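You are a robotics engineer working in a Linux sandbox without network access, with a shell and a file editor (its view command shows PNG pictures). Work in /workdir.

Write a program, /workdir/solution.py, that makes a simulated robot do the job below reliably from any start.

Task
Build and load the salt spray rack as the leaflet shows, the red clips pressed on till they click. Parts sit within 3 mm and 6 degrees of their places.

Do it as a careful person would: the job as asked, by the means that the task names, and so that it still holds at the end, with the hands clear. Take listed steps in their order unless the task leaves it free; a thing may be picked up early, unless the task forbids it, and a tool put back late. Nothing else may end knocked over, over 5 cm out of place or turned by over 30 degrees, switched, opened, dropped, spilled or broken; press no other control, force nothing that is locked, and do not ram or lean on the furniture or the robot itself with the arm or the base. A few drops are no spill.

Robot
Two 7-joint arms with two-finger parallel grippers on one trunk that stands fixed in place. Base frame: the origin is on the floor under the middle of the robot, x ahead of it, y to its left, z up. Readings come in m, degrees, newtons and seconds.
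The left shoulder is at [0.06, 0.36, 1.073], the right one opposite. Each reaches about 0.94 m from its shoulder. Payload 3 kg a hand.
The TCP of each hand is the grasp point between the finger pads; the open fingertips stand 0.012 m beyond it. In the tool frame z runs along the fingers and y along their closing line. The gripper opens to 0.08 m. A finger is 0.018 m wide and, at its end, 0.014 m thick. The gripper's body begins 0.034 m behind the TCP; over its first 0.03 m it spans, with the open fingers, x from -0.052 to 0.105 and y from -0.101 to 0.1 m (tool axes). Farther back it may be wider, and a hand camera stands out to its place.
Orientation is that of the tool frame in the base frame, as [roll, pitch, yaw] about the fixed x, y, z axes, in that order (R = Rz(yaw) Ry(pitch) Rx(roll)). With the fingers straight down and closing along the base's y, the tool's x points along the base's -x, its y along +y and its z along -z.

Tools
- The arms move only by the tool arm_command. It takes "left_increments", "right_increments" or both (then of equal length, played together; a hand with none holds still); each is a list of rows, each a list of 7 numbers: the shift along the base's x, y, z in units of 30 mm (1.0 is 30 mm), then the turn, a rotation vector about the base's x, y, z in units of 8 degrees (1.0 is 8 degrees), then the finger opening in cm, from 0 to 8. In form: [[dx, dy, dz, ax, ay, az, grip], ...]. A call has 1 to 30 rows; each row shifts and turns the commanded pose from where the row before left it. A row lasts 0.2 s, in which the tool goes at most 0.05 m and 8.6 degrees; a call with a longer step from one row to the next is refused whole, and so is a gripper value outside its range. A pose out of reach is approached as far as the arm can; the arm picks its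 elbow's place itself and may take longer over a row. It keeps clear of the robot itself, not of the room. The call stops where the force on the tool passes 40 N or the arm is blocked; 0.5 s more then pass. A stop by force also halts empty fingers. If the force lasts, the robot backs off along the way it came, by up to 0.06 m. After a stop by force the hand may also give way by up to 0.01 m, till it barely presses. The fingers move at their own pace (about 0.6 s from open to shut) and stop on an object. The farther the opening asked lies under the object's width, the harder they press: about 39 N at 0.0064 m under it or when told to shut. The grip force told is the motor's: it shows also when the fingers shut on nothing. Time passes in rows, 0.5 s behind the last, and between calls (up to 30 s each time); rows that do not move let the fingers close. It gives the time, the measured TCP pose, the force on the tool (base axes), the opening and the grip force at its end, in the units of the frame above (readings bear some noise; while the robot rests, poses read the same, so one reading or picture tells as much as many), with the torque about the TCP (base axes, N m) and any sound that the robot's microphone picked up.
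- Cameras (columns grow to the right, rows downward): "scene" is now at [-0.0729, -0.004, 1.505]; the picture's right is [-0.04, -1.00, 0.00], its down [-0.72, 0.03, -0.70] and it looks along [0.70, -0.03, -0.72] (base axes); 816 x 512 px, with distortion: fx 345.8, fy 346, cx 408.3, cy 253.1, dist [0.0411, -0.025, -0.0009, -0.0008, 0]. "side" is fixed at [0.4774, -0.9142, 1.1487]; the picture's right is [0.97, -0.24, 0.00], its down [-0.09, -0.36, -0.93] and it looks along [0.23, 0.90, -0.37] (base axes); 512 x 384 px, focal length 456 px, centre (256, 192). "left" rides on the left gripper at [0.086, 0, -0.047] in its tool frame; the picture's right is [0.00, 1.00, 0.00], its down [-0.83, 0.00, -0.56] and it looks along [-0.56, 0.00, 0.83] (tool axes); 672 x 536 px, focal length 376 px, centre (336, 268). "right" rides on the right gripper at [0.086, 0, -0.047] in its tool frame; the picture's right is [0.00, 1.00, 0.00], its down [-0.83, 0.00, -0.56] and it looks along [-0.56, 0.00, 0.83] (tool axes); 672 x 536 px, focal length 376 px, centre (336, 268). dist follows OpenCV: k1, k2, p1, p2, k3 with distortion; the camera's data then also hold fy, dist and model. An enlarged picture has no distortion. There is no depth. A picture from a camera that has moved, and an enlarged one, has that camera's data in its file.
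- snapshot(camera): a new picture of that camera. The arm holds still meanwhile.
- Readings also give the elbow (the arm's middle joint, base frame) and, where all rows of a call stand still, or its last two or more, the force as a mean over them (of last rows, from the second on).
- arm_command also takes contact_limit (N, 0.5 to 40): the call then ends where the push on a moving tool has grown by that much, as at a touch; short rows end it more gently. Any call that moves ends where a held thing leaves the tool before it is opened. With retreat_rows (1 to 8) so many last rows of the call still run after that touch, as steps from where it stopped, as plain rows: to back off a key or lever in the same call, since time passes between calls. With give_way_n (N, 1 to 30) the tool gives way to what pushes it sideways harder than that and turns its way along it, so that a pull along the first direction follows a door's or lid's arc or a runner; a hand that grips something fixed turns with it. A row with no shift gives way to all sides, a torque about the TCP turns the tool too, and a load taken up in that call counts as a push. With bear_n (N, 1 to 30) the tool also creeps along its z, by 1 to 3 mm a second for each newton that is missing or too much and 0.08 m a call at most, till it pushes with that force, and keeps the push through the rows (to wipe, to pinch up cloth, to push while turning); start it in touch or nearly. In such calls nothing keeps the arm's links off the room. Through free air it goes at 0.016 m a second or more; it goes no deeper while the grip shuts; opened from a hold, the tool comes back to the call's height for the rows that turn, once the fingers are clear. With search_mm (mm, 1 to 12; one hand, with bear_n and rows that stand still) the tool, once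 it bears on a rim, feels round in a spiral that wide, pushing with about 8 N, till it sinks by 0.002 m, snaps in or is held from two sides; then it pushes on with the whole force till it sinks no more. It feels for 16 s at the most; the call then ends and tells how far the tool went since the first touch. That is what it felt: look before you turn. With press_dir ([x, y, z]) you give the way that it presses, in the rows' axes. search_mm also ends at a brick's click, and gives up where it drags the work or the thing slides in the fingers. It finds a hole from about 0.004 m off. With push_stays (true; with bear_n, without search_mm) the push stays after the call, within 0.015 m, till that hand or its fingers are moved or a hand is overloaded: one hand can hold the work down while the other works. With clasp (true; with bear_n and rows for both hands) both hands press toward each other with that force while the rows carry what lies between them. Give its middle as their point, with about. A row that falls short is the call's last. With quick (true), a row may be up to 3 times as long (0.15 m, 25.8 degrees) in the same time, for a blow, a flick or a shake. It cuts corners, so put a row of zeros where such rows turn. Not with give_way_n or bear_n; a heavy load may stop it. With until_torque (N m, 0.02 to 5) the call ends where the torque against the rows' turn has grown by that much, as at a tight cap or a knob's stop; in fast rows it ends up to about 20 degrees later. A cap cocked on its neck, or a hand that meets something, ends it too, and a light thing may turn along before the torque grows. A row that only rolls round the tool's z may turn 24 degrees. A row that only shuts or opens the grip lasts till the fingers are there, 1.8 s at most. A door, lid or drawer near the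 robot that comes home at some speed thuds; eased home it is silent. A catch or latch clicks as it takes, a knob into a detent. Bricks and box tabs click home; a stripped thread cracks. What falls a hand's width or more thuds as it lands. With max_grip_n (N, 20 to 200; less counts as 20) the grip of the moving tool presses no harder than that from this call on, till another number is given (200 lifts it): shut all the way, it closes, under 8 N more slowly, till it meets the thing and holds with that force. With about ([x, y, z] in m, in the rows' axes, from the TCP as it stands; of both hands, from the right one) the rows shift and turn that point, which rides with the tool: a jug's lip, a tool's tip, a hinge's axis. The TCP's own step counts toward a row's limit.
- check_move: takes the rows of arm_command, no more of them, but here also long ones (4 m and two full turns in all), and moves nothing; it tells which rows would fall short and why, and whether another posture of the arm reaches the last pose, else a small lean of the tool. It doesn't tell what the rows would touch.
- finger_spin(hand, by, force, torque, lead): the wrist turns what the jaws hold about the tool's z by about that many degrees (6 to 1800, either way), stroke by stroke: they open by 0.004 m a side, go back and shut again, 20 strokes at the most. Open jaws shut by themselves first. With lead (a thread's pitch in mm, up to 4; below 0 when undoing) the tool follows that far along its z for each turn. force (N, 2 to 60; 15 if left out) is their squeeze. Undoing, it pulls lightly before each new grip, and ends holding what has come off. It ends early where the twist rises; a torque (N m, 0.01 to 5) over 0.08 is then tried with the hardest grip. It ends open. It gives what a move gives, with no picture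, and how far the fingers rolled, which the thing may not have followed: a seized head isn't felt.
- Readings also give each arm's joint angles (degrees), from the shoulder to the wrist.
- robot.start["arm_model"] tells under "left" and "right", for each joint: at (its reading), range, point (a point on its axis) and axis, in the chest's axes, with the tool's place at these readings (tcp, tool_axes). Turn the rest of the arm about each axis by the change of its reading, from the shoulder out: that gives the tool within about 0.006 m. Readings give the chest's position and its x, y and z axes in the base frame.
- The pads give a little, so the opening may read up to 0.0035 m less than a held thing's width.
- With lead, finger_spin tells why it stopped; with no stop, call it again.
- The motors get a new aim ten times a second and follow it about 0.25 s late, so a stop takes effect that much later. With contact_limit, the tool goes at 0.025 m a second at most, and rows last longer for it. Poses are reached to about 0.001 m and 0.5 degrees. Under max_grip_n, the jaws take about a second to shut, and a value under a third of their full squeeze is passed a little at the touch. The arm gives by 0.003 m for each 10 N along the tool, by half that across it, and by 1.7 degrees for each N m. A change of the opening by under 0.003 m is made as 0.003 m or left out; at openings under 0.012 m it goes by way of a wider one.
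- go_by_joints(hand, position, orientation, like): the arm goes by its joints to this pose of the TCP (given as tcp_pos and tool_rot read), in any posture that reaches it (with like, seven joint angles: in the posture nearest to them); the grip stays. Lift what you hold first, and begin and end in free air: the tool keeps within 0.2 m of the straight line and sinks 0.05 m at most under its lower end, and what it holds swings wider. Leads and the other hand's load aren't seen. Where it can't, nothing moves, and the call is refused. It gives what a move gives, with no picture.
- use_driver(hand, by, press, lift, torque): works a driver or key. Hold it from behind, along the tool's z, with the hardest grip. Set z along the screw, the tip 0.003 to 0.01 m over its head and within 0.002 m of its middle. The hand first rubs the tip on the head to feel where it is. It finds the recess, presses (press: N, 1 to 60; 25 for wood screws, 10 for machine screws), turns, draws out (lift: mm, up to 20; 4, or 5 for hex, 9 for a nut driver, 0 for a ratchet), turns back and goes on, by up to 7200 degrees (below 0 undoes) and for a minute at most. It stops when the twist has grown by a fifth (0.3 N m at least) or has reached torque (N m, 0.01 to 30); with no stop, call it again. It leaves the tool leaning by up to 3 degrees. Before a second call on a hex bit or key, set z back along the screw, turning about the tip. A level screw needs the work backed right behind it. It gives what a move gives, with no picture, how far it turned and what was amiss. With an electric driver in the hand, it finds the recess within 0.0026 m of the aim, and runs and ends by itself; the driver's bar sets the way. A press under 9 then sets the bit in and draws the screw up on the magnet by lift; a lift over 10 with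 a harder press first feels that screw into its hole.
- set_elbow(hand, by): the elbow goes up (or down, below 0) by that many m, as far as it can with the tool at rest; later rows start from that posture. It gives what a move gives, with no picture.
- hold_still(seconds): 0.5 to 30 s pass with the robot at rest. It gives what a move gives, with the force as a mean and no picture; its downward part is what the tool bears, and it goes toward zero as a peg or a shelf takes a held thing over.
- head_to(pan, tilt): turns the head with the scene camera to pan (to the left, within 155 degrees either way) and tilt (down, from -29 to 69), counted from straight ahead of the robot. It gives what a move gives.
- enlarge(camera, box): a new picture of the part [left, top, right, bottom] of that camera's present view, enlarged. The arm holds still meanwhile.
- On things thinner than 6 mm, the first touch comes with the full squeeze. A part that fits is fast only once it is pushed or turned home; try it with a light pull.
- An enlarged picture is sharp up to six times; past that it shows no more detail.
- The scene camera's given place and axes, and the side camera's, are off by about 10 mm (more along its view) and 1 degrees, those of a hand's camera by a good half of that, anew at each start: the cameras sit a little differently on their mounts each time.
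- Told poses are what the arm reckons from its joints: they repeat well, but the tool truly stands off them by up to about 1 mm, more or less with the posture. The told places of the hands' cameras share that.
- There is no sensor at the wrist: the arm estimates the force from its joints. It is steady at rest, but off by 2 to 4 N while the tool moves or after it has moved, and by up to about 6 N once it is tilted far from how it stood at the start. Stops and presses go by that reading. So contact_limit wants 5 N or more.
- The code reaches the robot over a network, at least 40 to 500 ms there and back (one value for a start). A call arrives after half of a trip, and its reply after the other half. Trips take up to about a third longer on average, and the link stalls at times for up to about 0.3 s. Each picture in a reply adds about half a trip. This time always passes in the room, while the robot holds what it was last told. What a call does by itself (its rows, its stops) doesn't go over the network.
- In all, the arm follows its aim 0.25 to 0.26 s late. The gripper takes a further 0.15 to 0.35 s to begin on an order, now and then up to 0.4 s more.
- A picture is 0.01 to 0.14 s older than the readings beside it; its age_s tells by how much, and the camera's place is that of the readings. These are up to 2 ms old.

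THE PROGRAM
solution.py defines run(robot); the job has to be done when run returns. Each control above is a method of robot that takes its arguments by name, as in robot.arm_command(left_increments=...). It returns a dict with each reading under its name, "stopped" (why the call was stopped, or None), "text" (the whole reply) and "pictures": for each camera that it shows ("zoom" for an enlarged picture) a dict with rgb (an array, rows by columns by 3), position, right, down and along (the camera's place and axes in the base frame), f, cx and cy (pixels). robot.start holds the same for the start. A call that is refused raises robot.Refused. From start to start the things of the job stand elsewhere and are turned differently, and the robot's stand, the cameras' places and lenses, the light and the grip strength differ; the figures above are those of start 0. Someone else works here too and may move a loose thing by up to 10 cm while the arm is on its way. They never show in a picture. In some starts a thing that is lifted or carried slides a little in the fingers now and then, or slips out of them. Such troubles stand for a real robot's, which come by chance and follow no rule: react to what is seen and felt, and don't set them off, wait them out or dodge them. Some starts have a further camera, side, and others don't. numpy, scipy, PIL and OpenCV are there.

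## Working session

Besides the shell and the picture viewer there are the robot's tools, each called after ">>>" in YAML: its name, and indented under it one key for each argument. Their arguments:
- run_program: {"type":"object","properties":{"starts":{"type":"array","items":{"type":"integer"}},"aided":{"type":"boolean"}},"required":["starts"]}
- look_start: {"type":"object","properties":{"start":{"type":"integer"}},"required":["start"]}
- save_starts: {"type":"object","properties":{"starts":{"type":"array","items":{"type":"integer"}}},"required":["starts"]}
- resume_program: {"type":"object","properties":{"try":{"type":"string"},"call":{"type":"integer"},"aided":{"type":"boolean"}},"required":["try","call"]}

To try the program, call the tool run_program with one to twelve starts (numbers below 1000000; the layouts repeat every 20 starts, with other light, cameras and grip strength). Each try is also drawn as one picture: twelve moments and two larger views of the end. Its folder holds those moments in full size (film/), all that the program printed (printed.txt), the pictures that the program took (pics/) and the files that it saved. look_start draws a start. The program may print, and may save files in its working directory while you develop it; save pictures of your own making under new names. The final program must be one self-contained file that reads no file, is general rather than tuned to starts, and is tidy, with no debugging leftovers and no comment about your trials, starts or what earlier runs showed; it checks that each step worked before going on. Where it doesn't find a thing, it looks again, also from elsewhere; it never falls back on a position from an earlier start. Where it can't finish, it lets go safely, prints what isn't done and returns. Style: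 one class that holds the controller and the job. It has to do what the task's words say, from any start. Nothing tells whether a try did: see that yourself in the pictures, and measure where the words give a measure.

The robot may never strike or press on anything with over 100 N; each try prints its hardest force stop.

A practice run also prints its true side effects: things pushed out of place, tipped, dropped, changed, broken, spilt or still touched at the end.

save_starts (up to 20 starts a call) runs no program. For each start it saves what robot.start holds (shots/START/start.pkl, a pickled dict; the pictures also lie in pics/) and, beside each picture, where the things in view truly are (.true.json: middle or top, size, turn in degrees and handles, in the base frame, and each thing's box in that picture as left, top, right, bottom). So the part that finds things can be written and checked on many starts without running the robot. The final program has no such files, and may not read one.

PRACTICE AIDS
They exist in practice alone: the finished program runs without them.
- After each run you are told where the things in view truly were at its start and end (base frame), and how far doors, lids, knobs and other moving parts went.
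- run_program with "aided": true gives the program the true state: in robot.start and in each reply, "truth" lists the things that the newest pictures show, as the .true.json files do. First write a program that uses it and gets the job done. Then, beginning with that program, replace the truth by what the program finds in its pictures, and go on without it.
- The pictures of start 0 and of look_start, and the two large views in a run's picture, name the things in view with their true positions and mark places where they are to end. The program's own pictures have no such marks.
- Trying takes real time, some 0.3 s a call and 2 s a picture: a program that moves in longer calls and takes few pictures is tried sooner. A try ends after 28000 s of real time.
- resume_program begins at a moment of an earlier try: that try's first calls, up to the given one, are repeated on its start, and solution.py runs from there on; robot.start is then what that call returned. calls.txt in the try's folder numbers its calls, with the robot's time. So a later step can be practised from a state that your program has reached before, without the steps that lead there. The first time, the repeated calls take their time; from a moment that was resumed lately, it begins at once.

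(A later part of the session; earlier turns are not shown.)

>>> run_program:
  starts: [159,164,165,166,167,168,175,176]

```text
start 159: the program ran to its end; ended at 745 s after 322 calls; force stops 0; side effects: none; picture: runs/040_start159/film.png
truly, at the start (base frame, m): rack cheek middle [0.619, 0.404, 0.785], turned -87.0 degrees; hanger bar middle [0.734, 0.326, 0.764], turned -87.0 degrees; rack cheek middle [0.623, 0.339, 0.785], turned -87.0 degrees; hanger bar middle [0.825, 0.349, 0.751], turned -87.0 degrees; zinc sample bolt middle [0.87, -0.182, 0.766], turned 1.0 degrees; zinc sample bolt middle [0.676, -0.353, 0.766], turned 56.0 degrees; passivated sample bolt middle [0.626, -0.12, 0.774], turned -28.0 degrees; passivated sample bolt middle [0.669, -0.118, 0.774], turned 14.0 degrees; oxide sample bolt middle [0.704, -0.263, 0.774], turned -26.0 degrees; oxide sample bolt middle [0.538, 0.018, 0.766], turned 143.0 degrees; fog collector middle [0.735, -0.14, 0.778], turned -90.0 degrees; fog funnel middle [0.796, -0.264, 0.779], turned 141.0 degrees; reference panel middle [0.735, -0.278, 0.783], turned -90.0 degrees; locking clip middle [0.691, 0.49, 0.748], turned -121.0 degrees; locking clip middle [0.578, 0.097, 0.748], turned -110.0 degrees; frame board middle [0.689, 0.323, 0.751], turned -87.0 degrees
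truly, at the end (base frame, m): rack cheek middle [0.768, -0.035, 0.791], turned 90.0 degrees; hanger bar middle [0.794, 0.05, 0.822], turned -90.0 degrees; rack cheek middle [0.768, 0.135, 0.791], turned 90.0 degrees; hanger bar middle [0.742, 0.051, 0.822], turned -90.0 degrees; zinc sample bolt middle [0.742, 0.101, 0.81], turned 30.0 degrees; zinc sample bolt middle [0.794, 0.1, 0.81], turned -32.0 degrees; passivated sample bolt middle [0.795, 0.05, 0.81], turned 150.0 degrees; passivated sample bolt middle [0.742, 0.051, 0.81], turned -91.0 degrees; oxide sample bolt middle [0.795, -0.001, 0.81], turned 31.0 degrees; oxide sample bolt middle [0.742, 0.001, 0.81], turned 30.0 degrees; fog collector middle [0.68, 0.12, 0.784], turned -118.0 degrees; fog funnel middle [0.68, 0.119, 0.811], turned -128.0 degrees; reference panel middle [0.686, -0.005, 0.79], turned 90.0 degrees; locking clip middle [0.768, -0.035, 0.83], turned 90.0 degrees; locking clip middle [0.768, 0.135, 0.83], turned 90.0 degrees; frame board middle [0.689, 0.323, 0.751], turned -87.0 degrees
survey done, missing []
seated 15 of 15, calls 322, sim 745 s, real 1081 s

start 164: the program ran to its end; ended at 884 s after 335 calls; force stops 0; side effects: none; picture: runs/040_start164/film.png
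truly, at the start (base frame, m): rack cheek middle [0.631, 0.29, 0.785], turned -98.0 degrees; hanger bar middle [0.728, 0.19, 0.764], turned -98.0 degrees; rack cheek middle [0.622, 0.226, 0.785], turned -98.0 degrees; hanger bar middle [0.785, 0.182, 0.764], turned -98.0 degrees; zinc sample bolt middle [0.89, -0.312, 0.766], turned 45.0 degrees; zinc sample bolt middle [0.659, -0.496, 0.766], turned 158.0 degrees; passivated sample bolt middle [0.603, -0.27, 0.774], turned 52.0 degrees; passivated sample bolt middle [0.665, -0.29, 0.774], turned -90.0 degrees; oxide sample bolt middle [0.721, -0.324, 0.774], turned -53.0 degrees; oxide sample bolt middle [0.579, -0.508, 0.766], turned 15.0 degrees; fog collector middle [0.729, -0.256, 0.778], turned 80.0 degrees; fog funnel middle [0.735, -0.558, 0.771], turned -131.0 degrees; reference panel middle [0.735, -0.428, 0.783], turned -90.0 degrees; locking clip middle [0.878, 0.159, 0.748], turned 165.0 degrees; locking clip middle [0.592, 0.01, 0.748], turned 99.0 degrees; specimen board middle [0.7, -0.36, 0.756], turned -90.0 degrees
truly, at the end (base frame, m): rack cheek middle [0.769, -0.016, 0.791], turned -90.0 degrees; hanger bar middle [0.795, -0.1, 0.822], turned -90.0 degrees; rack cheek middle [0.769, -0.185, 0.791], turned -90.0 degrees; hanger bar middle [0.743, -0.101, 0.822], turned -90.0 degrees; zinc sample bolt middle [0.795, -0.05, 0.81], turned -30.0 degrees; zinc sample bolt middle [0.744, -0.051, 0.81], turned -149.0 degrees; passivated sample bolt middle [0.795, -0.099, 0.81], turned -89.0 degrees; passivated sample bolt middle [0.744, -0.1, 0.81], turned 31.0 degrees; oxide sample bolt middle [0.744, -0.151, 0.81], turned -89.0 degrees; oxide sample bolt middle [0.795, -0.151, 0.81], turned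 90.0 degrees; fog collector middle [0.68, -0.031, 0.784], turned 26.0 degrees; fog funnel middle [0.68, -0.031, 0.811], turned 48.0 degrees; reference panel middle [0.686, -0.155, 0.79], turned -90.0 degrees; locking clip middle [0.769, -0.016, 0.83], turned 90.0 degrees; locking clip middle [0.769, -0.185, 0.83], turned -90.0 degrees; specimen board middle [0.7, -0.36, 0.756], turned -90.0 degrees
survey done, missing []
seated 15 of 15, calls 335, sim 884 s, real 1268 s

start 165: the program ran to its end; ended at 871 s after 389 calls; force stops 0; side effects: none; picture: runs/040_start165/film.png
truly, at the start (base frame, m): rack cheek middle [0.623, 0.34, 0.785], turned -88.0 degrees; hanger bar middle [0.736, 0.259, 0.764], turned -88.0 degrees; rack cheek middle [0.625, 0.275, 0.785], turned -88.0 degrees; hanger bar middle [0.825, 0.248, 0.759], turned 74.0 degrees; zinc sample bolt middle [0.859, -0.341, 0.766], turned -55.0 degrees; zinc sample bolt middle [0.69, -0.344, 0.774], turned -173.0 degrees; passivated sample bolt middle [0.586, -0.124, 0.766], turned -176.0 degrees; passivated sample bolt middle [0.665, -0.19, 0.774], turned -90.0 degrees; oxide sample bolt middle [0.709, -0.212, 0.774], turned -29.0 degrees; oxide sample bolt middle [0.894, -0.208, 0.766], turned -98.0 degrees; fog collector middle [0.729, -0.121, 0.77], turned 21.0 degrees; fog funnel middle [0.593, -0.414, 0.771], turned -54.0 degrees; reference panel middle [0.735, -0.328, 0.783], turned -90.0 degrees; locking clip middle [0.689, 0.413, 0.748], turned 108.0 degrees; locking clip middle [0.55, 0.01, 0.748], turned -21.0 degrees; specimen board middle [0.7, -0.26, 0.756], turned -90.0 degrees
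truly, at the end (base frame, m): rack cheek middle [0.768, -0.085, 0.791], turned -90.0 degrees; hanger bar middle [0.743, -0.001, 0.822], turned -90.0 degrees; rack cheek middle [0.768, 0.085, 0.791], turned -90.0 degrees; hanger bar middle [0.794, -0.001, 0.822], turned -90.0 degrees; zinc sample bolt middle [0.794, 0.049, 0.81], turned -29.0 degrees; zinc sample bolt middle [0.743, 0.048, 0.81], turned 90.0 degrees; passivated sample bolt middle [0.743, -0.002, 0.81], turned 151.0 degrees; passivated sample bolt middle [0.795, -0.001, 0.81], turned 91.0 degrees; oxide sample bolt middle [0.794, -0.051, 0.81], turned -32.0 degrees; oxide sample bolt middle [0.743, -0.052, 0.81], turned 31.0 degrees; fog collector middle [0.68, 0.07, 0.784], turned -98.0 degrees; fog funnel middle [0.68, 0.07, 0.81], turned 52.0 degrees; reference panel middle [0.686, -0.055, 0.79], turned -90.0 degrees; locking clip middle [0.768, 0.085, 0.83], turned 90.0 degrees; locking clip middle [0.768, -0.085, 0.83], turned 91.0 degrees
survey done, missing []
SETBACK #131 the clip did not get down to the bench
SETBACK #135 the clip slid in the fingers
SETBACK #140 the clip did not get down to the bench
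SETBACK #217 the hand was stopped on its way
seated 15 of 15, calls 389, sim 871 s, real 1313 s

start 166: the program ran to its end; ended at 675 s after 322 calls; force stops 0; side effects: none; picture: runs/040_start166/film.png
truly, at the start (base frame, m): rack cheek middle [0.695, 0.35, 0.785], turned -90.0 degrees; hanger bar middle [0.805, 0.265, 0.764], turned -90.0 degrees; rack cheek middle [0.695, 0.285, 0.785], turned -90.0 degrees; hanger bar middle [0.905, 0.219, 0.753], turned -53.0 degrees; zinc sample bolt middle [0.679, -0.382, 0.766], turned -117.0 degrees; zinc sample bolt middle [0.69, -0.313, 0.774], turned -29.0 degrees; passivated sample bolt middle [0.64, -0.161, 0.774], turned -132.0 degrees; passivated sample bolt middle [0.788, -0.203, 0.774], turned 10.0 degrees; oxide sample bolt middle [0.707, -0.229, 0.774], turned 41.0 degrees; oxide sample bolt middle [0.628, -0.402, 0.766], turned 164.0 degrees; fog collector middle [0.757, -0.159, 0.778], turned 100.0 degrees; fog funnel middle [0.845, -0.322, 0.779], turned -177.0 degrees; reference panel middle [0.785, -0.328, 0.783], turned -90.0 degrees; locking clip middle [0.741, 0.423, 0.748], turned 68.0 degrees; locking clip middle [0.692, 0.132, 0.75], turned -91.0 degrees; frame board middle [0.76, 0.265, 0.751], turned -90.0 degrees
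truly, at the end (base frame, m): rack cheek middle [0.817, -0.085, 0.791], turned -90.0 degrees; hanger bar middle [0.844, -0.001, 0.822], turned -91.0 degrees; rack cheek middle [0.818, 0.085, 0.791], turned -90.0 degrees; hanger bar middle [0.791, 0.0, 0.822], turned -90.0 degrees; zinc sample bolt middle [0.844, 0.049, 0.81], turned 90.0 degrees; zinc sample bolt middle [0.791, 0.05, 0.81], turned 30.0 degrees; passivated sample bolt middle [0.844, -0.001, 0.81], turned 30.0 degrees; passivated sample bolt middle [0.791, 0.0, 0.81], turned 30.0 degrees; oxide sample bolt middle [0.843, -0.052, 0.81], turned -90.0 degrees; oxide sample bolt middle [0.791, -0.049, 0.81], turned 90.0 degrees; fog collector middle [0.729, 0.07, 0.784], turned 75.0 degrees; fog funnel middle [0.73, 0.07, 0.81], turned -139.0 degrees; reference panel middle [0.735, -0.055, 0.79], turned -90.0 degrees; locking clip middle [0.817, -0.085, 0.83], turned -91.0 degrees; locking clip middle [0.818, 0.085, 0.83], turned 89.0 degrees
survey done, missing []
seated 15 of 15, calls 322, sim 675 s, real 1097 s

start 167: the program ran to its end; ended at 656 s after 311 calls; force stops 0; side effects: none; picture: runs/040_start167/film.png
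truly, at the start (base frame, m): rack cheek middle [0.645, 0.35, 0.785], turned -90.0 degrees; hanger bar middle [0.755, 0.265, 0.764], turned -90.0 degrees; rack cheek middle [0.645, 0.285, 0.785], turned -90.0 degrees; hanger bar middle [0.864, 0.327, 0.746], turned -89.0 degrees; zinc sample bolt middle [0.777, -0.315, 0.774], turned 167.0 degrees; zinc sample bolt middle [0.681, -0.351, 0.774], turned -161.0 degrees; passivated sample bolt middle [0.562, -0.122, 0.766], turned 140.0 degrees; passivated sample bolt middle [0.665, -0.19, 0.774], turned -90.0 degrees; oxide sample bolt middle [0.729, -0.251, 0.774], turned 160.0 degrees; oxide sample bolt middle [0.698, -0.458, 0.766], turned 111.0 degrees; fog collector middle [0.735, -0.19, 0.778], turned -90.0 degrees; fog funnel middle [0.879, -0.327, 0.771], turned 148.0 degrees; reference panel middle [0.735, -0.328, 0.783], turned -90.0 degrees; locking clip middle [0.656, 0.399, 0.75], turned 90.0 degrees; locking clip middle [0.562, 0.108, 0.748], turned -165.0 degrees; frame board middle [0.71, 0.265, 0.751], turned -90.0 degrees
truly, at the end (base frame, m): rack cheek middle [0.768, -0.085, 0.791], turned 90.0 degrees; hanger bar middle [0.793, -0.001, 0.822], turned -90.0 degrees; rack cheek middle [0.768, 0.085, 0.791], turned -90.0 degrees; hanger bar middle [0.741, 0.0, 0.822], turned -90.0 degrees; zinc sample bolt middle [0.741, 0.049, 0.81], turned -150.0 degrees; zinc sample bolt middle [0.793, 0.049, 0.81], turned 90.0 degrees; passivated sample bolt middle [0.741, -0.001, 0.81], turned 150.0 degrees; passivated sample bolt middle [0.794, -0.001, 0.81], turned 90.0 degrees; oxide sample bolt middle [0.793, -0.051, 0.81], turned -150.0 degrees; oxide sample bolt middle [0.741, -0.05, 0.81],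 turned -89.0 degrees; fog collector middle [0.68, 0.07, 0.784], turned 48.0 degrees; fog funnel middle [0.68, 0.07, 0.811], turned -51.0 degrees; reference panel middle [0.686, -0.055, 0.79], turned -90.0 degrees; locking clip middle [0.768, 0.085, 0.83], turned 90.0 degrees; locking clip middle [0.768, -0.085, 0.83], turned 90.0 degrees
survey done, missing []
SETBACK #83 the bar slid in the fingers
seated 15 of 15, calls 311, sim 656 s, real 1038 s

start 168: the program ran to its end; ended at 917 s after 406 calls; force stops 0; side effects: none; picture: runs/040_start168/film.png
truly, at the start (base frame, m): rack cheek middle [0.608, 0.349, 0.785], turned -83.0 degrees; hanger bar middle [0.729, 0.326, 0.764], turned -86.0 degrees; rack cheek middle [0.617, 0.285, 0.785], turned -83.0 degrees; hanger bar middle [0.879, 0.223, 0.746], turned 91.0 degrees; zinc sample bolt middle [0.551, -0.315, 0.766], turned 163.0 degrees; zinc sample bolt middle [0.636, -0.343, 0.774], turned -53.0 degrees; passivated sample bolt middle [0.55, -0.181, 0.766], turned 3.0 degrees; passivated sample bolt middle [0.656, -0.142, 0.753], turned 173.0 degrees; oxide sample bolt middle [0.681, -0.239, 0.774], turned 5.0 degrees; oxide sample bolt middle [0.79, -0.335, 0.774], turned -116.0 degrees; fog collector middle [0.738, -0.152, 0.778], turned 124.0 degrees; fog funnel middle [0.786, -0.23, 0.779], turned 9.0 degrees; reference panel middle [0.735, -0.328, 0.783], turned -90.0 degrees; locking clip middle [0.529, 0.249, 0.75], turned -160.0 degrees; locking clip middle [0.574, -0.007, 0.748], turned -84.0 degrees; frame board middle [0.684, 0.273, 0.751], turned -83.0 degrees
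truly, at the end (base frame, m): rack cheek middle [0.768, 0.085, 0.791], turned 90.0 degrees; hanger bar middle [0.794, 0.0, 0.822], turned -90.0 degrees; rack cheek middle [0.768, -0.085, 0.791], turned 90.0 degrees; hanger bar middle [0.742, -0.001, 0.822], turned 90.0 degrees; zinc sample bolt middle [0.795, 0.05, 0.81], turned 150.0 degrees; zinc sample bolt middle [0.742, 0.05, 0.81], turned -150.0 degrees; passivated sample bolt middle [0.795, 0.0, 0.81], turned 149.0 degrees; passivated sample bolt middle [0.742, 0.0, 0.81], turned 148.0 degrees; oxide sample bolt middle [0.742, -0.05, 0.81], turned 150.0 degrees; oxide sample bolt middle [0.794, -0.05, 0.81], turned 150.0 degrees; fog collector middle [0.68, 0.069, 0.784], turned -44.0 degrees; fog funnel middle [0.68, 0.069, 0.811], turned 128.0 degrees; reference panel middle [0.686, -0.055, 0.79], turned 90.0 degrees; locking clip middle [0.768, 0.085, 0.83], turned 90.0 degrees; locking clip middle [0.768, -0.085, 0.83], turned -90.0 degrees
survey done, missing []
SETBACK #156 the clip did not go in
SETBACK #165 the clip did not go in
SETBACK #182 the clip slid in the fingers
SETBACK #187 the clip did not get down to the bench
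SETBACK #191 the clip slid in the fingers
SETBACK #320 the black bolt slid in the fingers
seated 15 of 15, calls 406, sim 916 s, real 1463 s

start 175: the program ran to its end; ended at 610 s after 299 calls; force stops 0; side effects: none; picture: runs/040_start175/film.png
truly, at the start (base frame, m): rack cheek middle [0.641, 0.344, 0.785], turned -88.0 degrees; hanger bar middle [0.723, 0.31, 0.761], turned -84.0 degrees; rack cheek middle [0.643, 0.279, 0.785], turned -88.0 degrees; hanger bar middle [0.812, 0.264, 0.764], turned -88.0 degrees; zinc sample bolt middle [0.538, 0.003, 0.766], turned 85.0 degrees; zinc sample bolt middle [0.664, -0.403, 0.766], turned 37.0 degrees; passivated sample bolt middle [0.546, -0.144, 0.766], turned 119.0 degrees; passivated sample bolt middle [0.694, -0.142, 0.766], turned -15.0 degrees; oxide sample bolt middle [0.689, -0.249, 0.774], turned -105.0 degrees; oxide sample bolt middle [0.768, -0.411, 0.766], turned -106.0 degrees; fog collector middle [0.735, -0.19, 0.778], turned -90.0 degrees; fog funnel middle [0.56, -0.258, 0.771], turned 63.0 degrees; reference panel middle [0.735, -0.328, 0.783], turned -90.0 degrees; locking clip middle [0.64, 0.218, 0.763], turned -88.0 degrees; locking clip middle [0.565, 0.195, 0.748], turned -163.0 degrees; specimen board middle [0.7, -0.26, 0.756], turned -90.0 degrees
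truly, at the end (base frame, m): rack cheek middle [0.768, -0.085, 0.791], turned 90.0 degrees; hanger bar middle [0.742, -0.001, 0.822], turned -90.0 degrees; rack cheek middle [0.768, 0.085, 0.791], turned 90.0 degrees; hanger bar middle [0.794, 0.0, 0.822], turned -90.0 degrees; zinc sample bolt middle [0.794, 0.051, 0.81], turned -151.0 degrees; zinc sample bolt middle [0.742, 0.049, 0.81], turned 90.0 degrees; passivated sample bolt middle [0.795, 0.0, 0.81], turned -90.0 degrees; passivated sample bolt middle [0.742, -0.002, 0.81], turned 90.0 degrees; oxide sample bolt middle [0.795, -0.05, 0.81], turned 151.0 degrees; oxide sample bolt middle [0.742, -0.052, 0.81], turned -30.0 degrees; fog collector middle [0.681, 0.07, 0.784], turned 38.0 degrees; fog funnel middle [0.681, 0.069, 0.811], turned 83.0 degrees; reference panel middle [0.686, -0.055, 0.79], turned -90.0 degrees; locking clip middle [0.768, -0.085, 0.83], turned 90.0 degrees; locking clip middle [0.768, 0.085, 0.83], turned 90.0 degrees
survey done, missing []
seated 15 of 15, calls 299, sim 610 s, real 952 s

start 176: the program ran to its end; ended at 1006 s after 442 calls; force stops 0; side effects: none; picture: runs/040_start176/film.png
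truly, at the start (base frame, m): rack cheek middle [0.687, 0.332, 0.785], turned -82.0 degrees; hanger bar middle [0.807, 0.262, 0.764], turned -82.0 degrees; rack cheek middle [0.696, 0.267, 0.785], turned -82.0 degrees; hanger bar middle [0.904, 0.25, 0.751], turned -82.0 degrees; zinc sample bolt middle [0.619, -0.47, 0.766], turned -172.0 degrees; zinc sample bolt middle [0.751, -0.448, 0.766], turned -45.0 degrees; passivated sample bolt middle [0.655, -0.24, 0.774], turned -90.0 degrees; passivated sample bolt middle [0.715, -0.24, 0.774], turned -90.0 degrees; oxide sample bolt middle [0.797, -0.307, 0.774], turned -101.0 degrees; oxide sample bolt middle [0.677, -0.472, 0.766], turned 180.0 degrees; fog collector middle [0.752, -0.174, 0.767], turned -163.0 degrees; fog funnel middle [0.896, -0.299, 0.771], turned 50.0 degrees; reference panel middle [0.785, -0.378, 0.783], turned -90.0 degrees; locking clip middle [0.612, 0.253, 0.748], turned 1.0 degrees; locking clip middle [0.636, -0.142, 0.748], turned -12.0 degrees; frame board middle [0.763, 0.256, 0.751], turned -82.0 degrees
truly, at the end (base frame, m): rack cheek middle [0.818, 0.035, 0.791], turned 90.0 degrees; hanger bar middle [0.793, -0.051, 0.822], turned -90.0 degrees; rack cheek middle [0.819, -0.135, 0.791], turned -90.0 degrees; hanger bar middle [0.845, -0.051, 0.822], turned -90.0 degrees; zinc sample bolt middle [0.845, -0.001, 0.81], turned 31.0 degrees; zinc sample bolt middle [0.792, -0.002, 0.81], turned -88.0 degrees; passivated sample bolt middle [0.793, -0.051, 0.81], turned -90.0 degrees; passivated sample bolt middle [0.845, -0.05, 0.81], turned 90.0 degrees; oxide sample bolt middle [0.793, -0.102, 0.81], turned 30.0 degrees; oxide sample bolt middle [0.845, -0.101, 0.81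], turned -89.0 degrees; fog collector middle [0.73, 0.02, 0.784], turned 131.0 degrees; fog funnel middle [0.729, 0.02, 0.811], turned 84.0 degrees; reference panel middle [0.736, -0.105, 0.79], turned -90.0 degrees; locking clip middle [0.818, 0.035, 0.83], turned 90.0 degrees; locking clip middle [0.819, -0.135, 0.83], turned -91.0 degrees
survey done, missing []
SETBACK #45 the collector did not come up
SETBACK #174 the hand was stopped on its way
SETBACK #184 the bar is not where it was
SETBACK #382 the hand was stopped on its way
seated 15 of 15, calls 442, sim 1006 s, real 1424 s
```

```bash
cd /workdir; awk '/CHECKPOINT 14[0-9]/{c=1} c' runs/040_start168/log.txt | head -90 | sed 's/ j \[[^]]*\]//' | cut -c1-260
```

```text
CHECKPOINT 141
TAKE left clip cost 4.7 lean 45 give 4 lift 0.0 open 24 at [0.689 0.416 0.785]
  #142 334s arm_c l n=24  pos [0.6885, 0.4172, 0.8621] F [-0.2, 1.2, 0.6] op 0.0235 gf 0.0 |   
  #143 335s arm_c l n=3  pos [0.6875, 0.4156, 0.8576] F [0.1, 1.3, 1.3] op 0.0235 gf 0.1 |   
  #144 look l off [ 0.6 -0.1  0.3] [-0.1 -0.1  0.1]
   confirm clip share 0.86 moved [-0.4  0.   0.1] [-0.2 -0.   0.8]
  #145 340s arm_c l n=19 {'contact_limit': 7} pos [0.6882, 0.4165, 0.785] F [-0.5, 1.7, 2.0] op 0.0235 gf 0.0 |   
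  #146 341s arm_c l n=1 {'max_grip_n': 200} pos [0.6883, 0.4164, 0.7853] F [-0.1, 1.3, 2.4] op 0.0155 gf 32.0 |   
  #147 343s arm_c l n=10  pos [0.6879, 0.416, 0.8349] F [0.2, 1.8, 0.2] op 0.0153 gf 32.1 |   
  #148 look l off [0.5 0.2 0.3] [-0.1 -0.1  0.1]
   held clip share 0.68 moved [ 0.2 -0.2  1.8] [-4.2 -9.6 -1.4]
PUT  seat cost 1.2 lean 35 give 0 lift 0.0 open 24 at [ 0.77  -0.084  0.838]
  #149 349s arm_c l n=20  pos [0.7697, -0.0842, 0.8691] F [-0.7, -0.1, 0.4] op 0.0153 gf 32.3 |   
  #150 350s arm_c l n=3  pos [0.7693, -0.0833, 0.8591] F [-0.8, -0.3, 0.3] op 0.0153 gf 31.8 |   
  #151 look l off [0.6 0.2 0.3] [-0.1 -0.1  0.1]
   held clip share 0.69 moved [-0.1 -0.2  0. ] [-0.2 -0.1 -0.3]
   base base share 0.94 moved [ 0.1  0.8 -0. ] [0.1 0.  0. ]
   host cheek share 0.89 moved [ 0.3 -0.4  0. ] [0.2 0.2 0.1]
  #152 352s arm_c l n=5  pos [0.7703, -0.0843, 0.8532] F [-1.6, -0.1, 3.6] op 0.0153 gf 31.8 |   
  #153 354s arm_c l n=8 {'contact_limit': 10} pos [0.7703, -0.0846, 0.8528] F [-1.1, -0.5, 0.6] op 0.0153 gf 31.7 | stopped in row 5 (left hand): the force on the tool changed by as much as was asked; the commanded pose now li  
   inserted short 14.7 miss [ -0.3   1.  -14.7] [0.1 0.2 0.1]
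  #154 355s arm_c l n=7 {'contact_limit': 10} pos [0.7704, -0.0847, 0.8529] F [-1.6, -0.6, 1.2] op 0.0153 gf 32.2 | stopped in row 4 (left hand): the force on the tool changed by as much as was asked; the commanded pose now li  
   inserted short 14.8 miss [ -0.1   0.1 -14.8] [0.3 0.  0.1]
  #155 372s arm_c l n=2 {'bear_n': 9, 'search_mm': 4, 'press_dir': [-0.0014187265467146143, 0.0011895639412354182, -0.9999982860748392]} pos [0.772, -0.0841, 0.8525] F [-4.0, 0.5, 8.1] op 0.0153 gf 32.3 |   the left tool went since the first touch: [0.0015, 0.
   inserted short 14.4 miss [ -2.    0.5 -14.4] [0.2 0.2 0.2]
  #156 374s arm_c l n=5  pos [0.7721, -0.0828, 0.8662] F [-1.3, -0.4, 1.0] op 0.0153 gf 32.0 |   
SETBACK #156 the clip did not go in
  #157 375s arm_c l n=5  pos [0.7722, -0.0831, 0.8963] F [-1.4, 0.3, 1.4] op 0.0153 gf 32.2 |   
PUT  seat cost 10.1 lean 35 give 0 lift 0.0 open 24 at [ 0.771 -0.083  0.838]
  #158 377s arm_c l n=5  pos [0.77, -0.0835, 0.8717] F [-1.5, 0.1, 1.1] op 0.0153 gf 32.2 |   
  #159 378s arm_c l n=3  pos [0.7697, -0.0838, 0.8591] F [-1.0, 0.3, 1.8] op 0.0153 gf 32.4 |   
  #160 look l off [0.8 0.  0.2] [-0. -0.  0.]
   held clip share 0.67 moved [ 0.  -0.1  0.1] [-0.1 -0.2 -0.2]
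   base base share 0.92 moved [ 0.2 -0.  -0.1] [0. 0. 0.]
   host cheek share 0.90 moved [-0.3  0.1  0.1] [-0.1 -0.  -0. ]
  #161 380s arm_c l n=5  pos [0.77, -0.0832, 0.8528] F [-0.4, -0.1, 5.2] op 0.0153 gf 32.2 |   
  #162 382s arm_c l n=7 {'contact_limit': 10} pos [0.7695, -0.084, 0.8521] F [-2.1, -1.2, 2.8] op 0.0153 gf 31.7 | stopped in row 5 (left hand): the force on the tool changed by as much as was asked; the commanded pose now li  
   inserted short 14.2 miss [  0.1   0.9 -14.2] [0.1 0.2 0.1]
  #163 384s arm_c l n=7 {'contact_limit': 10} pos [0.7702, -0.0833, 0.8521] F [-2.1, -0.7, 3.7] op 0.0153 gf 32.0 | stopped in row 5 (left hand): the force on the tool changed by as much as was asked; the commanded pose now li  
   inserted short 14.2 miss [ -0.7  -0.7 -14.2] [ 0.3 -0.   0.1]
  #164 401s arm_c l n=2 {'bear_n': 9, 'search_mm': 6, 'press_dir': [-0.0014908801445118786, 0.002308521539823555, -0.9999962239952184]} pos [0.7766, -0.0845, 0.8518] F [-2.2, 2.1, 9.2] op 0.0153 gf 32.2 |   the left tool went since the first touch: [0.0065, -0
   inserted short 13.9 miss [ -7.    1.4 -13.9] [-0.   0.1  0.1]
  #165 402s arm_c l n=5  pos [0.776, -0.0841, 0.8651] F [-0.7, 0.2, 0.2] op 0.0153 gf 32.3 |   
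SETBACK #165 the clip did not go in
  #166 404s arm_c l n=5  pos [0.7764, -0.0839, 0.8957] F [-0.2, -0.2, 0.9] op 0.0153 gf 31.7 |   
PUT  park cost 25.8 lean 34 give 0 lift 2.6 open 24 at [0.74  0.281 0.77 ]
  #167 414s arm_c l n=30  pos [0.74, 0.2801, 0.8351] F [-0.2, -0.5, 2.0] op 0.0153 gf 32.8 |   
  #168 416s arm_c l n=6  pos [0.7389, 0.2798, 0.7895] F [0.2, -0.6, 2.6] op 0.0153 gf 32.0 |   
  #169 look l off [0.7 0.  0.3] [-0.1 -0.   0.1]
   held clip share 0.71 moved [-0.1 -0.1  0.1] [-0.2  0.4  0.1]
  #170 419s arm_c l n=10 {'contact_limit': 6} pos [0.7406, 0.2811, 0.7715] F [-0.9, -0.9, 4.7] op 0.0153 gf 31.9 |   
  #171 421s arm_c l n=1  pos [0.7403, 0.2812, 0.7698] F [-0.6, -0.4, 1.8] op 0.0232 gf 0.1 |   
  #172 422s arm_c l n=4  pos [0.7403, 0.2809, 0.8029] F [0.6, -0.8, 1.6] op 0.0232 gf 0.2 |   
CHECKPOINT 172
TAKE left clip cost 11.0 lean 10 give 0 lift 0.0 open 24 at [0.765 0.295 0.772]
  #173 428s arm_c l n=7  pos [0.764, 0.2953, 0.8239] F [-0.8, 0.6, 1.4] op 0.0232 gf 0.0 |   
  #174 430s arm_c l n=4  pos [0.764, 0.2951, 0.801] F [0.8, 0.1, 1.4] op 0.0232 gf 0.1 |   
  #175 look l off [0.7 0.  0.6] [-0.1 -0.   0.1]
   confirm clip share 0.71 moved [-2.  -1.8  0.2] [-0.   0.  -0.8]
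  #176 432s arm_c l n=8 {'contact_limit': 7} pos [0.7628, 0.2925, 0.7714] F [0.1, 0.7, 1.8] op 0.0232 gf 0.0 |   
  #177 433s arm_c l n=1 {'max_grip_n': 200} pos [0.7628, 0.2925, 0.7714] F [0.2, 0.6, 1.9] op 0.0153 gf 31.7 |   
  #178 436s arm_c l n=10  pos [0.7625, 0.2923, 0.821] F [-0.7, 0.0, 2.1] op 0.0153 gf 31.6 |   
  #179 look l off [ 0.5 -0.1  0.3] [-0.1 -0.   0.1]
   held clip share 0.41 moved [-0.5 -0.1  1.2] [-0.9  2.4  0.3]
PUT  park cost 16.5 lean 7 give 0 lift 0.0 open 24 at [0.578 0.085 0.764]
  #180 444s arm_c l n=16  pos [0.5774, 0.0854, 0.8336] F [-0.6, 0.9, 1.0] op 0.0153 gf 31.9 |   
  #181 446s arm_c l n=6  pos [0.5773, 0.0855, 0.7833] F [-1.2, -0.8, 1.6] op 0.0153 gf 32.0 |   
  #182 look l off [0.6 0.  0.5] [-0.  -0.1  0. ]
   held clip share 0.68 moved [ 3.7 -3.8  4.6] [-0.8  0.4  2. ]
SETBACK #182 the clip slid in the fingers
  #183 448s arm_c l n=5  pos [0.5771, 0.086, 0.814] F [0.0, -0.6, 0.8] op 0.0153 gf 31.8 |   
PUT  park cost 16.5 lean 7 give 0 lift 0.0 open 24 at [0.575 0.029 0.759]
  #184 454s arm_c l n=6  pos [0.5737, 0.0292, 0.828] F [-0.3, 1.0, 2.0] op 0.0153 gf 32.2 |   
  #185 455s arm_c l n=6  pos [0.5743, 0.0298, 0.7785] F [0.2, 0.2, 2.0] op 0.0153 gf 31.7 |   
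  #186 look l off [ 0.6 -0.1  0.6] [-0.1 -0.   0. ]
   held clip share 0.71 moved [ 0.4 -0.1  0.7] [-0.7 -1.   0.3]
  #187 458s arm_c l n=9 {'contact_limit': 6} pos [0.5751, 0.0298, 0.7664] F [0.9, 0.5, 2.3] op 0.0153 gf 32.0 | stopped in row 8 (left hand): the force on the tool changed by as much as was asked; the commanded pose now li  
SETBACK #187 the clip did not get down to the bench
  #188 459s arm_c l n=5  pos [0.5746, 0.03, 0.7963] F [0.1, 0.5, 1.0] op 0.0153 gf 32.7 |   
PUT  park cost 16.6 lean 6 give 0 lift 0.0 open 24 at [ 0.575 -0.03   0.759]
  #189 465s arm_c l n=7  pos [0.574, -0.0306, 0.8287] F [-0.7, 0.8, 1.5] op 0.0151 gf 31.5 |   
  #190 467s arm_c l n=6  pos [0.5743, -0.0299, 0.7782] F [-0.1, -0.4, 1.2] op 0.0151 gf 31.9 |   
  #191 look l off [ 0.7 -0.2  0.2] [-0.1 -0.1  0.1]
   held clip share 0.72 moved [ 0.2 -1.6 -2.4] [ 1.6  1.  -0.8]
SETBACK #191 the clip slid in the fingers
  #192 469s arm_c l n=5  pos [0.5743, -0.0299, 0.8079] F [0.3, 1.0, 0.2] op 0.0151 gf 32.1 |   
PUT  park cost 16.9 lean 8 give 0 lift 0.0 open 24 at [0.591 0.104 0.761]
  #193 476s arm_c l n=16  pos [0.5897, 0.1043, 0.8306] F [-0.8, 0.2, 2.1] op 0.0151 gf 32.3 |   
  #194 478s arm_c l n=6  pos [0.5908, 0.1035, 0.7802] F [-1.5, 0.4, 2.0] op 0.0151 gf 31.9 |   
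  #195 look l off [0.3 0.2 0.4] [-0.  -0.1  0. ]
```

```bash
cd /workdir/dev; export OMP_NUM_THREADS=1; cat ov.py | head -40; python ov.py 040_start168 148 151 179 182
```

```text
"""ov.py RUN n1 n2 ... : overlays of logged views"""
from off import *
KINDS={k.name:k for k in BOARDS+CLUTTER+PARTS+[RACK_BASE]}
def getview(run,n):
    while not os.path.exists(f"{run}/v{n}.pkl"): n+=1
    d=pickle.load(open(f'{run}/v{n}.pkl','rb')); rgb=cv2.imread(f'{run}/v{n}.png')[...,::-1].copy()
    v=make_view(dict(d['pic'],rgb=rgb),Record(**{'zoom':0.0,**d['lenses'][d['hand']]})); v.raw=rgb
    v.fingers=[Record(shape=FINGER,pose=p) for p in d['fingers']]
    things=[Record(kind=KINDS[k],shape=KINDS[k].shape,pose=p,seat=s) for k,p,s in d['things']]
    fits=[]
    if os.path.exists(f'{run}/v{n}.fits'):
        with open(f'{run}/v{n}.fits','rb') as f:
            while True:
                try: fits.append(pickle.load(f))
                except EOFError: break
    return v,d,things,fits
def rundir(r): return sorted(glob.glob(f'/workdir/runs/{r}*'))[0]
if __name__=='__main__':
    run=rundir(sys.argv[1]); ims=[]
    for n in sys.argv[2:]:
        v,d,things,fits=getview(run,int(n))
        im=draw(S,v,[(KINDS[k].shape,p) for w,k,p in fits if w!='base'] if fits else [(t.shape,t.pose) for t in things if not t.kind.fixture])
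        cv2.putText(im,n+' '+' '.join(w for w,_,_ in fits),(5,20),0,0.7,(0,255,255),2); ims.append(im)
    tile(ims,3 if len(ims)>4 else 2,'/workdir/tmp/a.png',0.75 if len(ims)>4 else 1)
```

View /workdir/tmp/a.png

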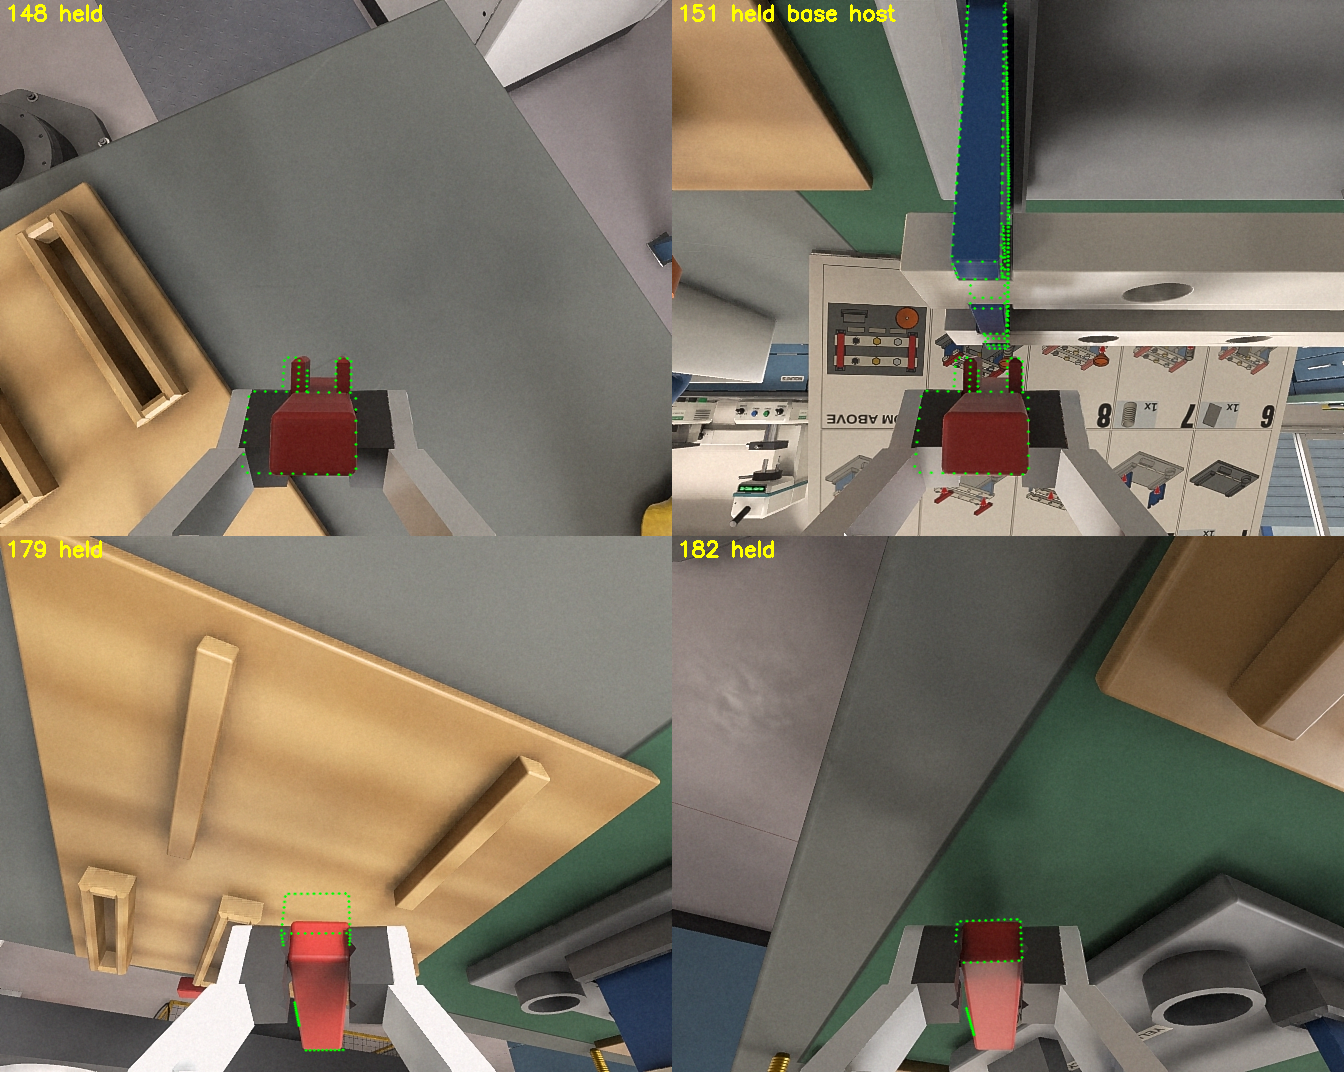

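```bash
cd /workdir; cat src/f_search.py; grep -c "held " runs/04*/log.txt runs/03[67]*/log.txt; ls dev/t*.py | xargs grep -l "measure_held" 
```

```text
# ---------------------------------------------------------------------------------------------
# Searching pictures for a thing whose pose is not known
# ---------------------------------------------------------------------------------------------

# Hue and its leeway in degrees, then the ranges of strength and of lightness against the grey base.
COLOURS = dict(red=(-8, 25, (0.3, 9), (-9, 9)), orange=(-48, 17, (0.6, 9), (-9, 9)),
               yellow=(-80, 13, (0.45, 9), (-9, 9)), wood=(-56, 22, (0.2, 0.6), (-9, 9)),
               blue=(128, 40, (0.15, 9), (-9, 9)), green=(-148, 35, (0.18, 9), (-9, 9)),
               grey=(0, 999, (-1, 0.17), (-0.6, 9)), white=(0, 999, (-1, 0.19), (0.2, 9)),
               black=(0, 999, (-1, 0.33), (-9, -0.5)), cream=(-45, 35, (0.02, 0.22), (-0.5, 9)),
               mirror=(-56, 130, (-1, 0.6), (-1.1, 9)), steel=(0, 999, (-1, 0.24), (-0.55, 9)))
LEVEL = np.array([1, 1, 0, 0, 0, 1])


def tint(view, colour):
    """How well each pixel of a view shows a colour, from 0 to 1."""
    grey = view.lens.grey.astype(np.float32)
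    r, g, b = np.log((view.rgb.astype(np.float32) + 12) / (grey + 12)).transpose(2, 0, 1)
    hue, leeway, strength, lightness = COLOURS[colour]
    off = np.abs((np.arctan2(b - g, r - g) / DEG - hue + 180) % 360 - 180)
    s, light = np.hypot(r - g, b - g), np.maximum(np.maximum(r, g), b)
    margins = (leeway - off) / 8, (s - strength[0]) / 0.08, (strength[1] - s) / 0.08, \
        (light - lightness[0]) / 0.2, (lightness[1] - light) / 0.2
    return np.clip(np.min(margins, 0) + 0.5, 0, 1).astype(np.float32)


def cover(view, things, grow):
    """The pixels in which a view shows some things, grown by a few."""
    mask = np.zeros(view.rgb.shape[:2], np.uint8)
    for thing in things:
        for piece in thing.shape.pieces:
            pixels = project(view, carry(thing.pose, piece.faces.reshape(-1, 3)))[0]
            cv2.fillConvexPoly(mask, cv2.convexHull(np.rint(pixels).astype(np.int32)), 1)
    return cv2.dilate(mask, np.ones((2 * grow + 1,) * 2, np.uint8))


def without(view, things):
    """A view with the edges of some known things wiped out."""
    mask = np.zeros(view.rgb.shape[:2], np.uint8)
    for thing in things:
        seen = seen_edges(view, thing.shape, thing.pose, [t for t in things if t is not thing])
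        half = seen.normal[:, ::-1] * (1, -1) * (thing.shape.step / 2 * seen.scale)[:, None]
        dashes = np.stack([seen.pixels - half, seen.pixels + half], 1)
        cv2.polylines(mask, np.rint(dashes).astype(np.int32), False, 1, 4)
    return Record(**{**vars(view), "slant": view.slant * (1 - mask)[..., None]})


def clues(view, colour, known, blur):
    """What a view shows beside some known things: a colour, the run of its edges, their nearness.
    Bright steel is as grey as the bench, so it counts only near edges."""
    lines = view.slant / (norm(view.slant)[..., None] + (2.5 * view.faint) ** 2)
    near = cv2.dilate(norm(lines), np.ones((8 * blur + 3,) * 2, np.uint8))
    shade = tint(view, colour) * (near if colour == "steel" else 1)
    layers = np.dstack([shade, 1.6 * blur * cv2.GaussianBlur(lines, (0, 0), 1.5 * blur), near])
    free = 1 - (cover(view, view.fingers, 10) | cover(view, known, 1)).astype(np.float32)
    return Record(view=view, layers=layers * free[..., None], free=free)


def likeness(evidence, form, poses):
    """How well each of many poses of a shape agrees with the views in its colour and in its edges."""
    edges = form.edges
    some = np.random.default_rng(0).permutation(len(edges.at))[:260]
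    at, along, n1, n2, sharp = (a[some] for a in (edges.at, edges.along, edges.n1, edges.n2, edges.sharp))
    points, ahead, skin = carry(poses, at), carry(poses, at + 0.1 * MM * along), carry(poses, form.skin[:40])
    sums = np.zeros((4, len(poses)))
    for clue in evidence:
        pixels = project(clue.view, skin)[0]
        sums[:2] += pick(clue.layers, pixels)[..., 0].sum(1), pick(clue.free, pixels).sum(1)
        eye = carry(inverse(poses), clue.view.camera[:3, 3])
        c1, c2 = eye @ n1.T - (at * n1).sum(1), eye @ n2.T - (at * n2).sum(1)
        shown = np.nonzero((c1 * c2 < 0) | sharp & (np.minimum(c1, c2) > 0))
        pixels = project(clue.view, points[shown])[0]
        dx, dy = unit(project(clue.view, ahead[shown])[0] - pixels).T
        weight, seen = np.where(c1[shown] * c2[shown] < 0, 1, 0.4), pick(clue.layers, pixels)
        agree = np.minimum(seen[:, 1] * (dy * dy - dx * dx) - seen[:, 2] * 2 * dx * dy, 1.2)
        sums[2:] += [np.bincount(shown[0], weight * a, len(poses)) for a in (agree, pick(clue.free, pixels))]
    return sums[0] / (sums[1] + 20), sums[2] / (sums[3] + 20)


def heat_map(evidence, grid):
    """How well the views agree on the colour, with edges near, at the points of a grid."""
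    votes, voters = 0, 0
    for clue in evidence:
        pixels = project(clue.view, grid)[0]
        votes += pick(clue.layers[..., 0] * clue.layers[..., 3], pixels)
        voters += pick(clue.free, pixels)
    return ndimage.gaussian_filter((votes / (voters + 0.7)) ** 4, 0.7)


def best_guess(evidence, kind, spot, bench):
    """The likeliest pose of a kind of thing that takes in a spot, bred from random ones."""
    form, count = kind.shape, 1200
    free = LEVEL if kind.fixture else np.ones(6)
    size, middle = norm(form.high - form.low), (form.high + form.low) / 2
    flips = pose(middle) @ (turn(Z, [90, 180, 270]) if kind.fixture else turn(np.eye(3), 180)) @ pose(-middle)
    lean = RANDOM.normal(0, 20, count) * (RANDOM.random(count) < 0.3) * free[3]
    poses = turn(Z, RANDOM.uniform(0, 360, count)) @ turn(X, lean) @ turn(Z, RANDOM.uniform(0, 360, count)) \
        @ kind.rests[RANDOM.integers(len(kind.rests), size=count)]
    inside = form.skin[RANDOM.integers(len(form.skin), size=count)]
    poses = pose(spot + RANDOM.normal(0, 3 * MM, (count, 3))) @ poses @ pose(-inside)
    height = lowest(form, poses) - bench
    poses[:, 2, 3] += np.clip(height, 0, 0.1 * free[2]) * (RANDOM.random(count) < 0.7) - height
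    for spread in (0.12, 0.08, 0.06, 0.04, 0.03, 0.02, 0.01):
        best = poses[np.argsort(-np.add(*likeness(evidence, form, poses)))[:20]]
        steps = RANDOM.normal(0, spread, (200, 6)) * free * np.r_[0.3 * (form.high - form.low) + 0.3 * size, 2, 2, 2]
        steps *= RANDOM.random((200, 6)) < 0.45
        moves = pose(middle + steps[:, :3], Rotation.from_rotvec(steps[:, 3:]).as_matrix()) @ pose(-middle)
        poses = np.concatenate([best, np.repeat(best, 10, 0) @ moves, *(best[:6, None] @ flips)])
        poses[:, 2, 3] += np.maximum(0, bench - lowest(form, poses))
    return poses[np.add(*likeness(evidence, form, poses)).argmax()]


def standing_guesses(evidence, form, grid):
    """The likeliest of the places of a grid for a round thing that stands upright."""
    heat = sum(heat_map(evidence, grid + share * form.high[2] * Z) for share in (0.5, 0.95))
    spots = grid.reshape(-1, 3)[np.argsort(-heat.ravel())[:1500]]
    scores = np.add(*likeness(evidence, form, pose(spots)))
    for _ in range(4):
        best = spots[scores.argmax()]
        scores[norm(spots - best) < 0.015] = -1
        yield pose(best)


def levelled(kind, where):
    """A part's pose, tipped into the nearest of the ways it can lie, on the same ground."""
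    ups = (kind.rests[:, None] @ kind.twins)[..., 2, :3].reshape(-1, 3) @ where[:3, :3].T
    up, middle = ups[ups[:, 2].argmax()], carry(where, (kind.shape.low + kind.shape.high) / 2)
    tipped = pose(middle) @ turn(unit(np.cross(up, Z)), np.arccos(min(up[2], 1)) / DEG) @ pose(-middle) @ where
    return pose(Z * (lowest(kind.shape, where) - lowest(kind.shape, tipped))) @ tipped


def polish(views, kind, guess, others):
    """Fits a part from a guess, and from the poses that it is easily mistaken for. Returns the
    best pose and its support."""
    first = fit(views, kind.shape, guess, 3 * MM, others)
    starts = [levelled(kind, first[0]), *(first[0] @ other for other in kind.lookalikes)]
    fits = [first] + [fit(views, kind.shape, s, 3 * MM, others) for s in starts if norm(between(s, first[0])) > 0.004]
    return max(fits, key=lambda f: f[1] + 0.02 * f[0][2, 2])


def settled(kind, where, heights):
    """A part's pose, put exactly flat on the ground under it if it nearly lies so."""
    flat = levelled(kind, where)
    points = carry(flat, kind.shape.edges.at)
    flat[2, 3] -= headroom(heights, points[points[:, 2] < points[:, 2].min() + 0.5 * MM])
    apart = norm(carry(flat, kind.shape.corners) - carry(where, kind.shape.corners)).max()
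    return flat if apart < 2.5 * MM else where
runs/040_start159/log.txt:34
runs/040_start164/log.txt:36
runs/040_start165/log.txt:45
runs/040_start166/log.txt:34
runs/040_start167/log.txt:35
runs/040_start168/log.txt:48
runs/040_start175/log.txt:32
runs/040_start176/log.txt:45
runs/036_start140/log.txt:36
runs/036_start142/log.txt:46
runs/036_start143/log.txt:38
runs/036_start150/log.txt:32
runs/036_start151/log.txt:48
runs/036_start152/log.txt:35
runs/037_start141/log.txt:45
runs/037_start146/log.txt:30
runs/037_start148/log.txt:32
runs/037_start149/log.txt:45
runs/037_start153/log.txt:42
runs/037_start154/log.txt:38
runs/037_start156/log.txt:20
runs/037_start158/log.txt:38
```

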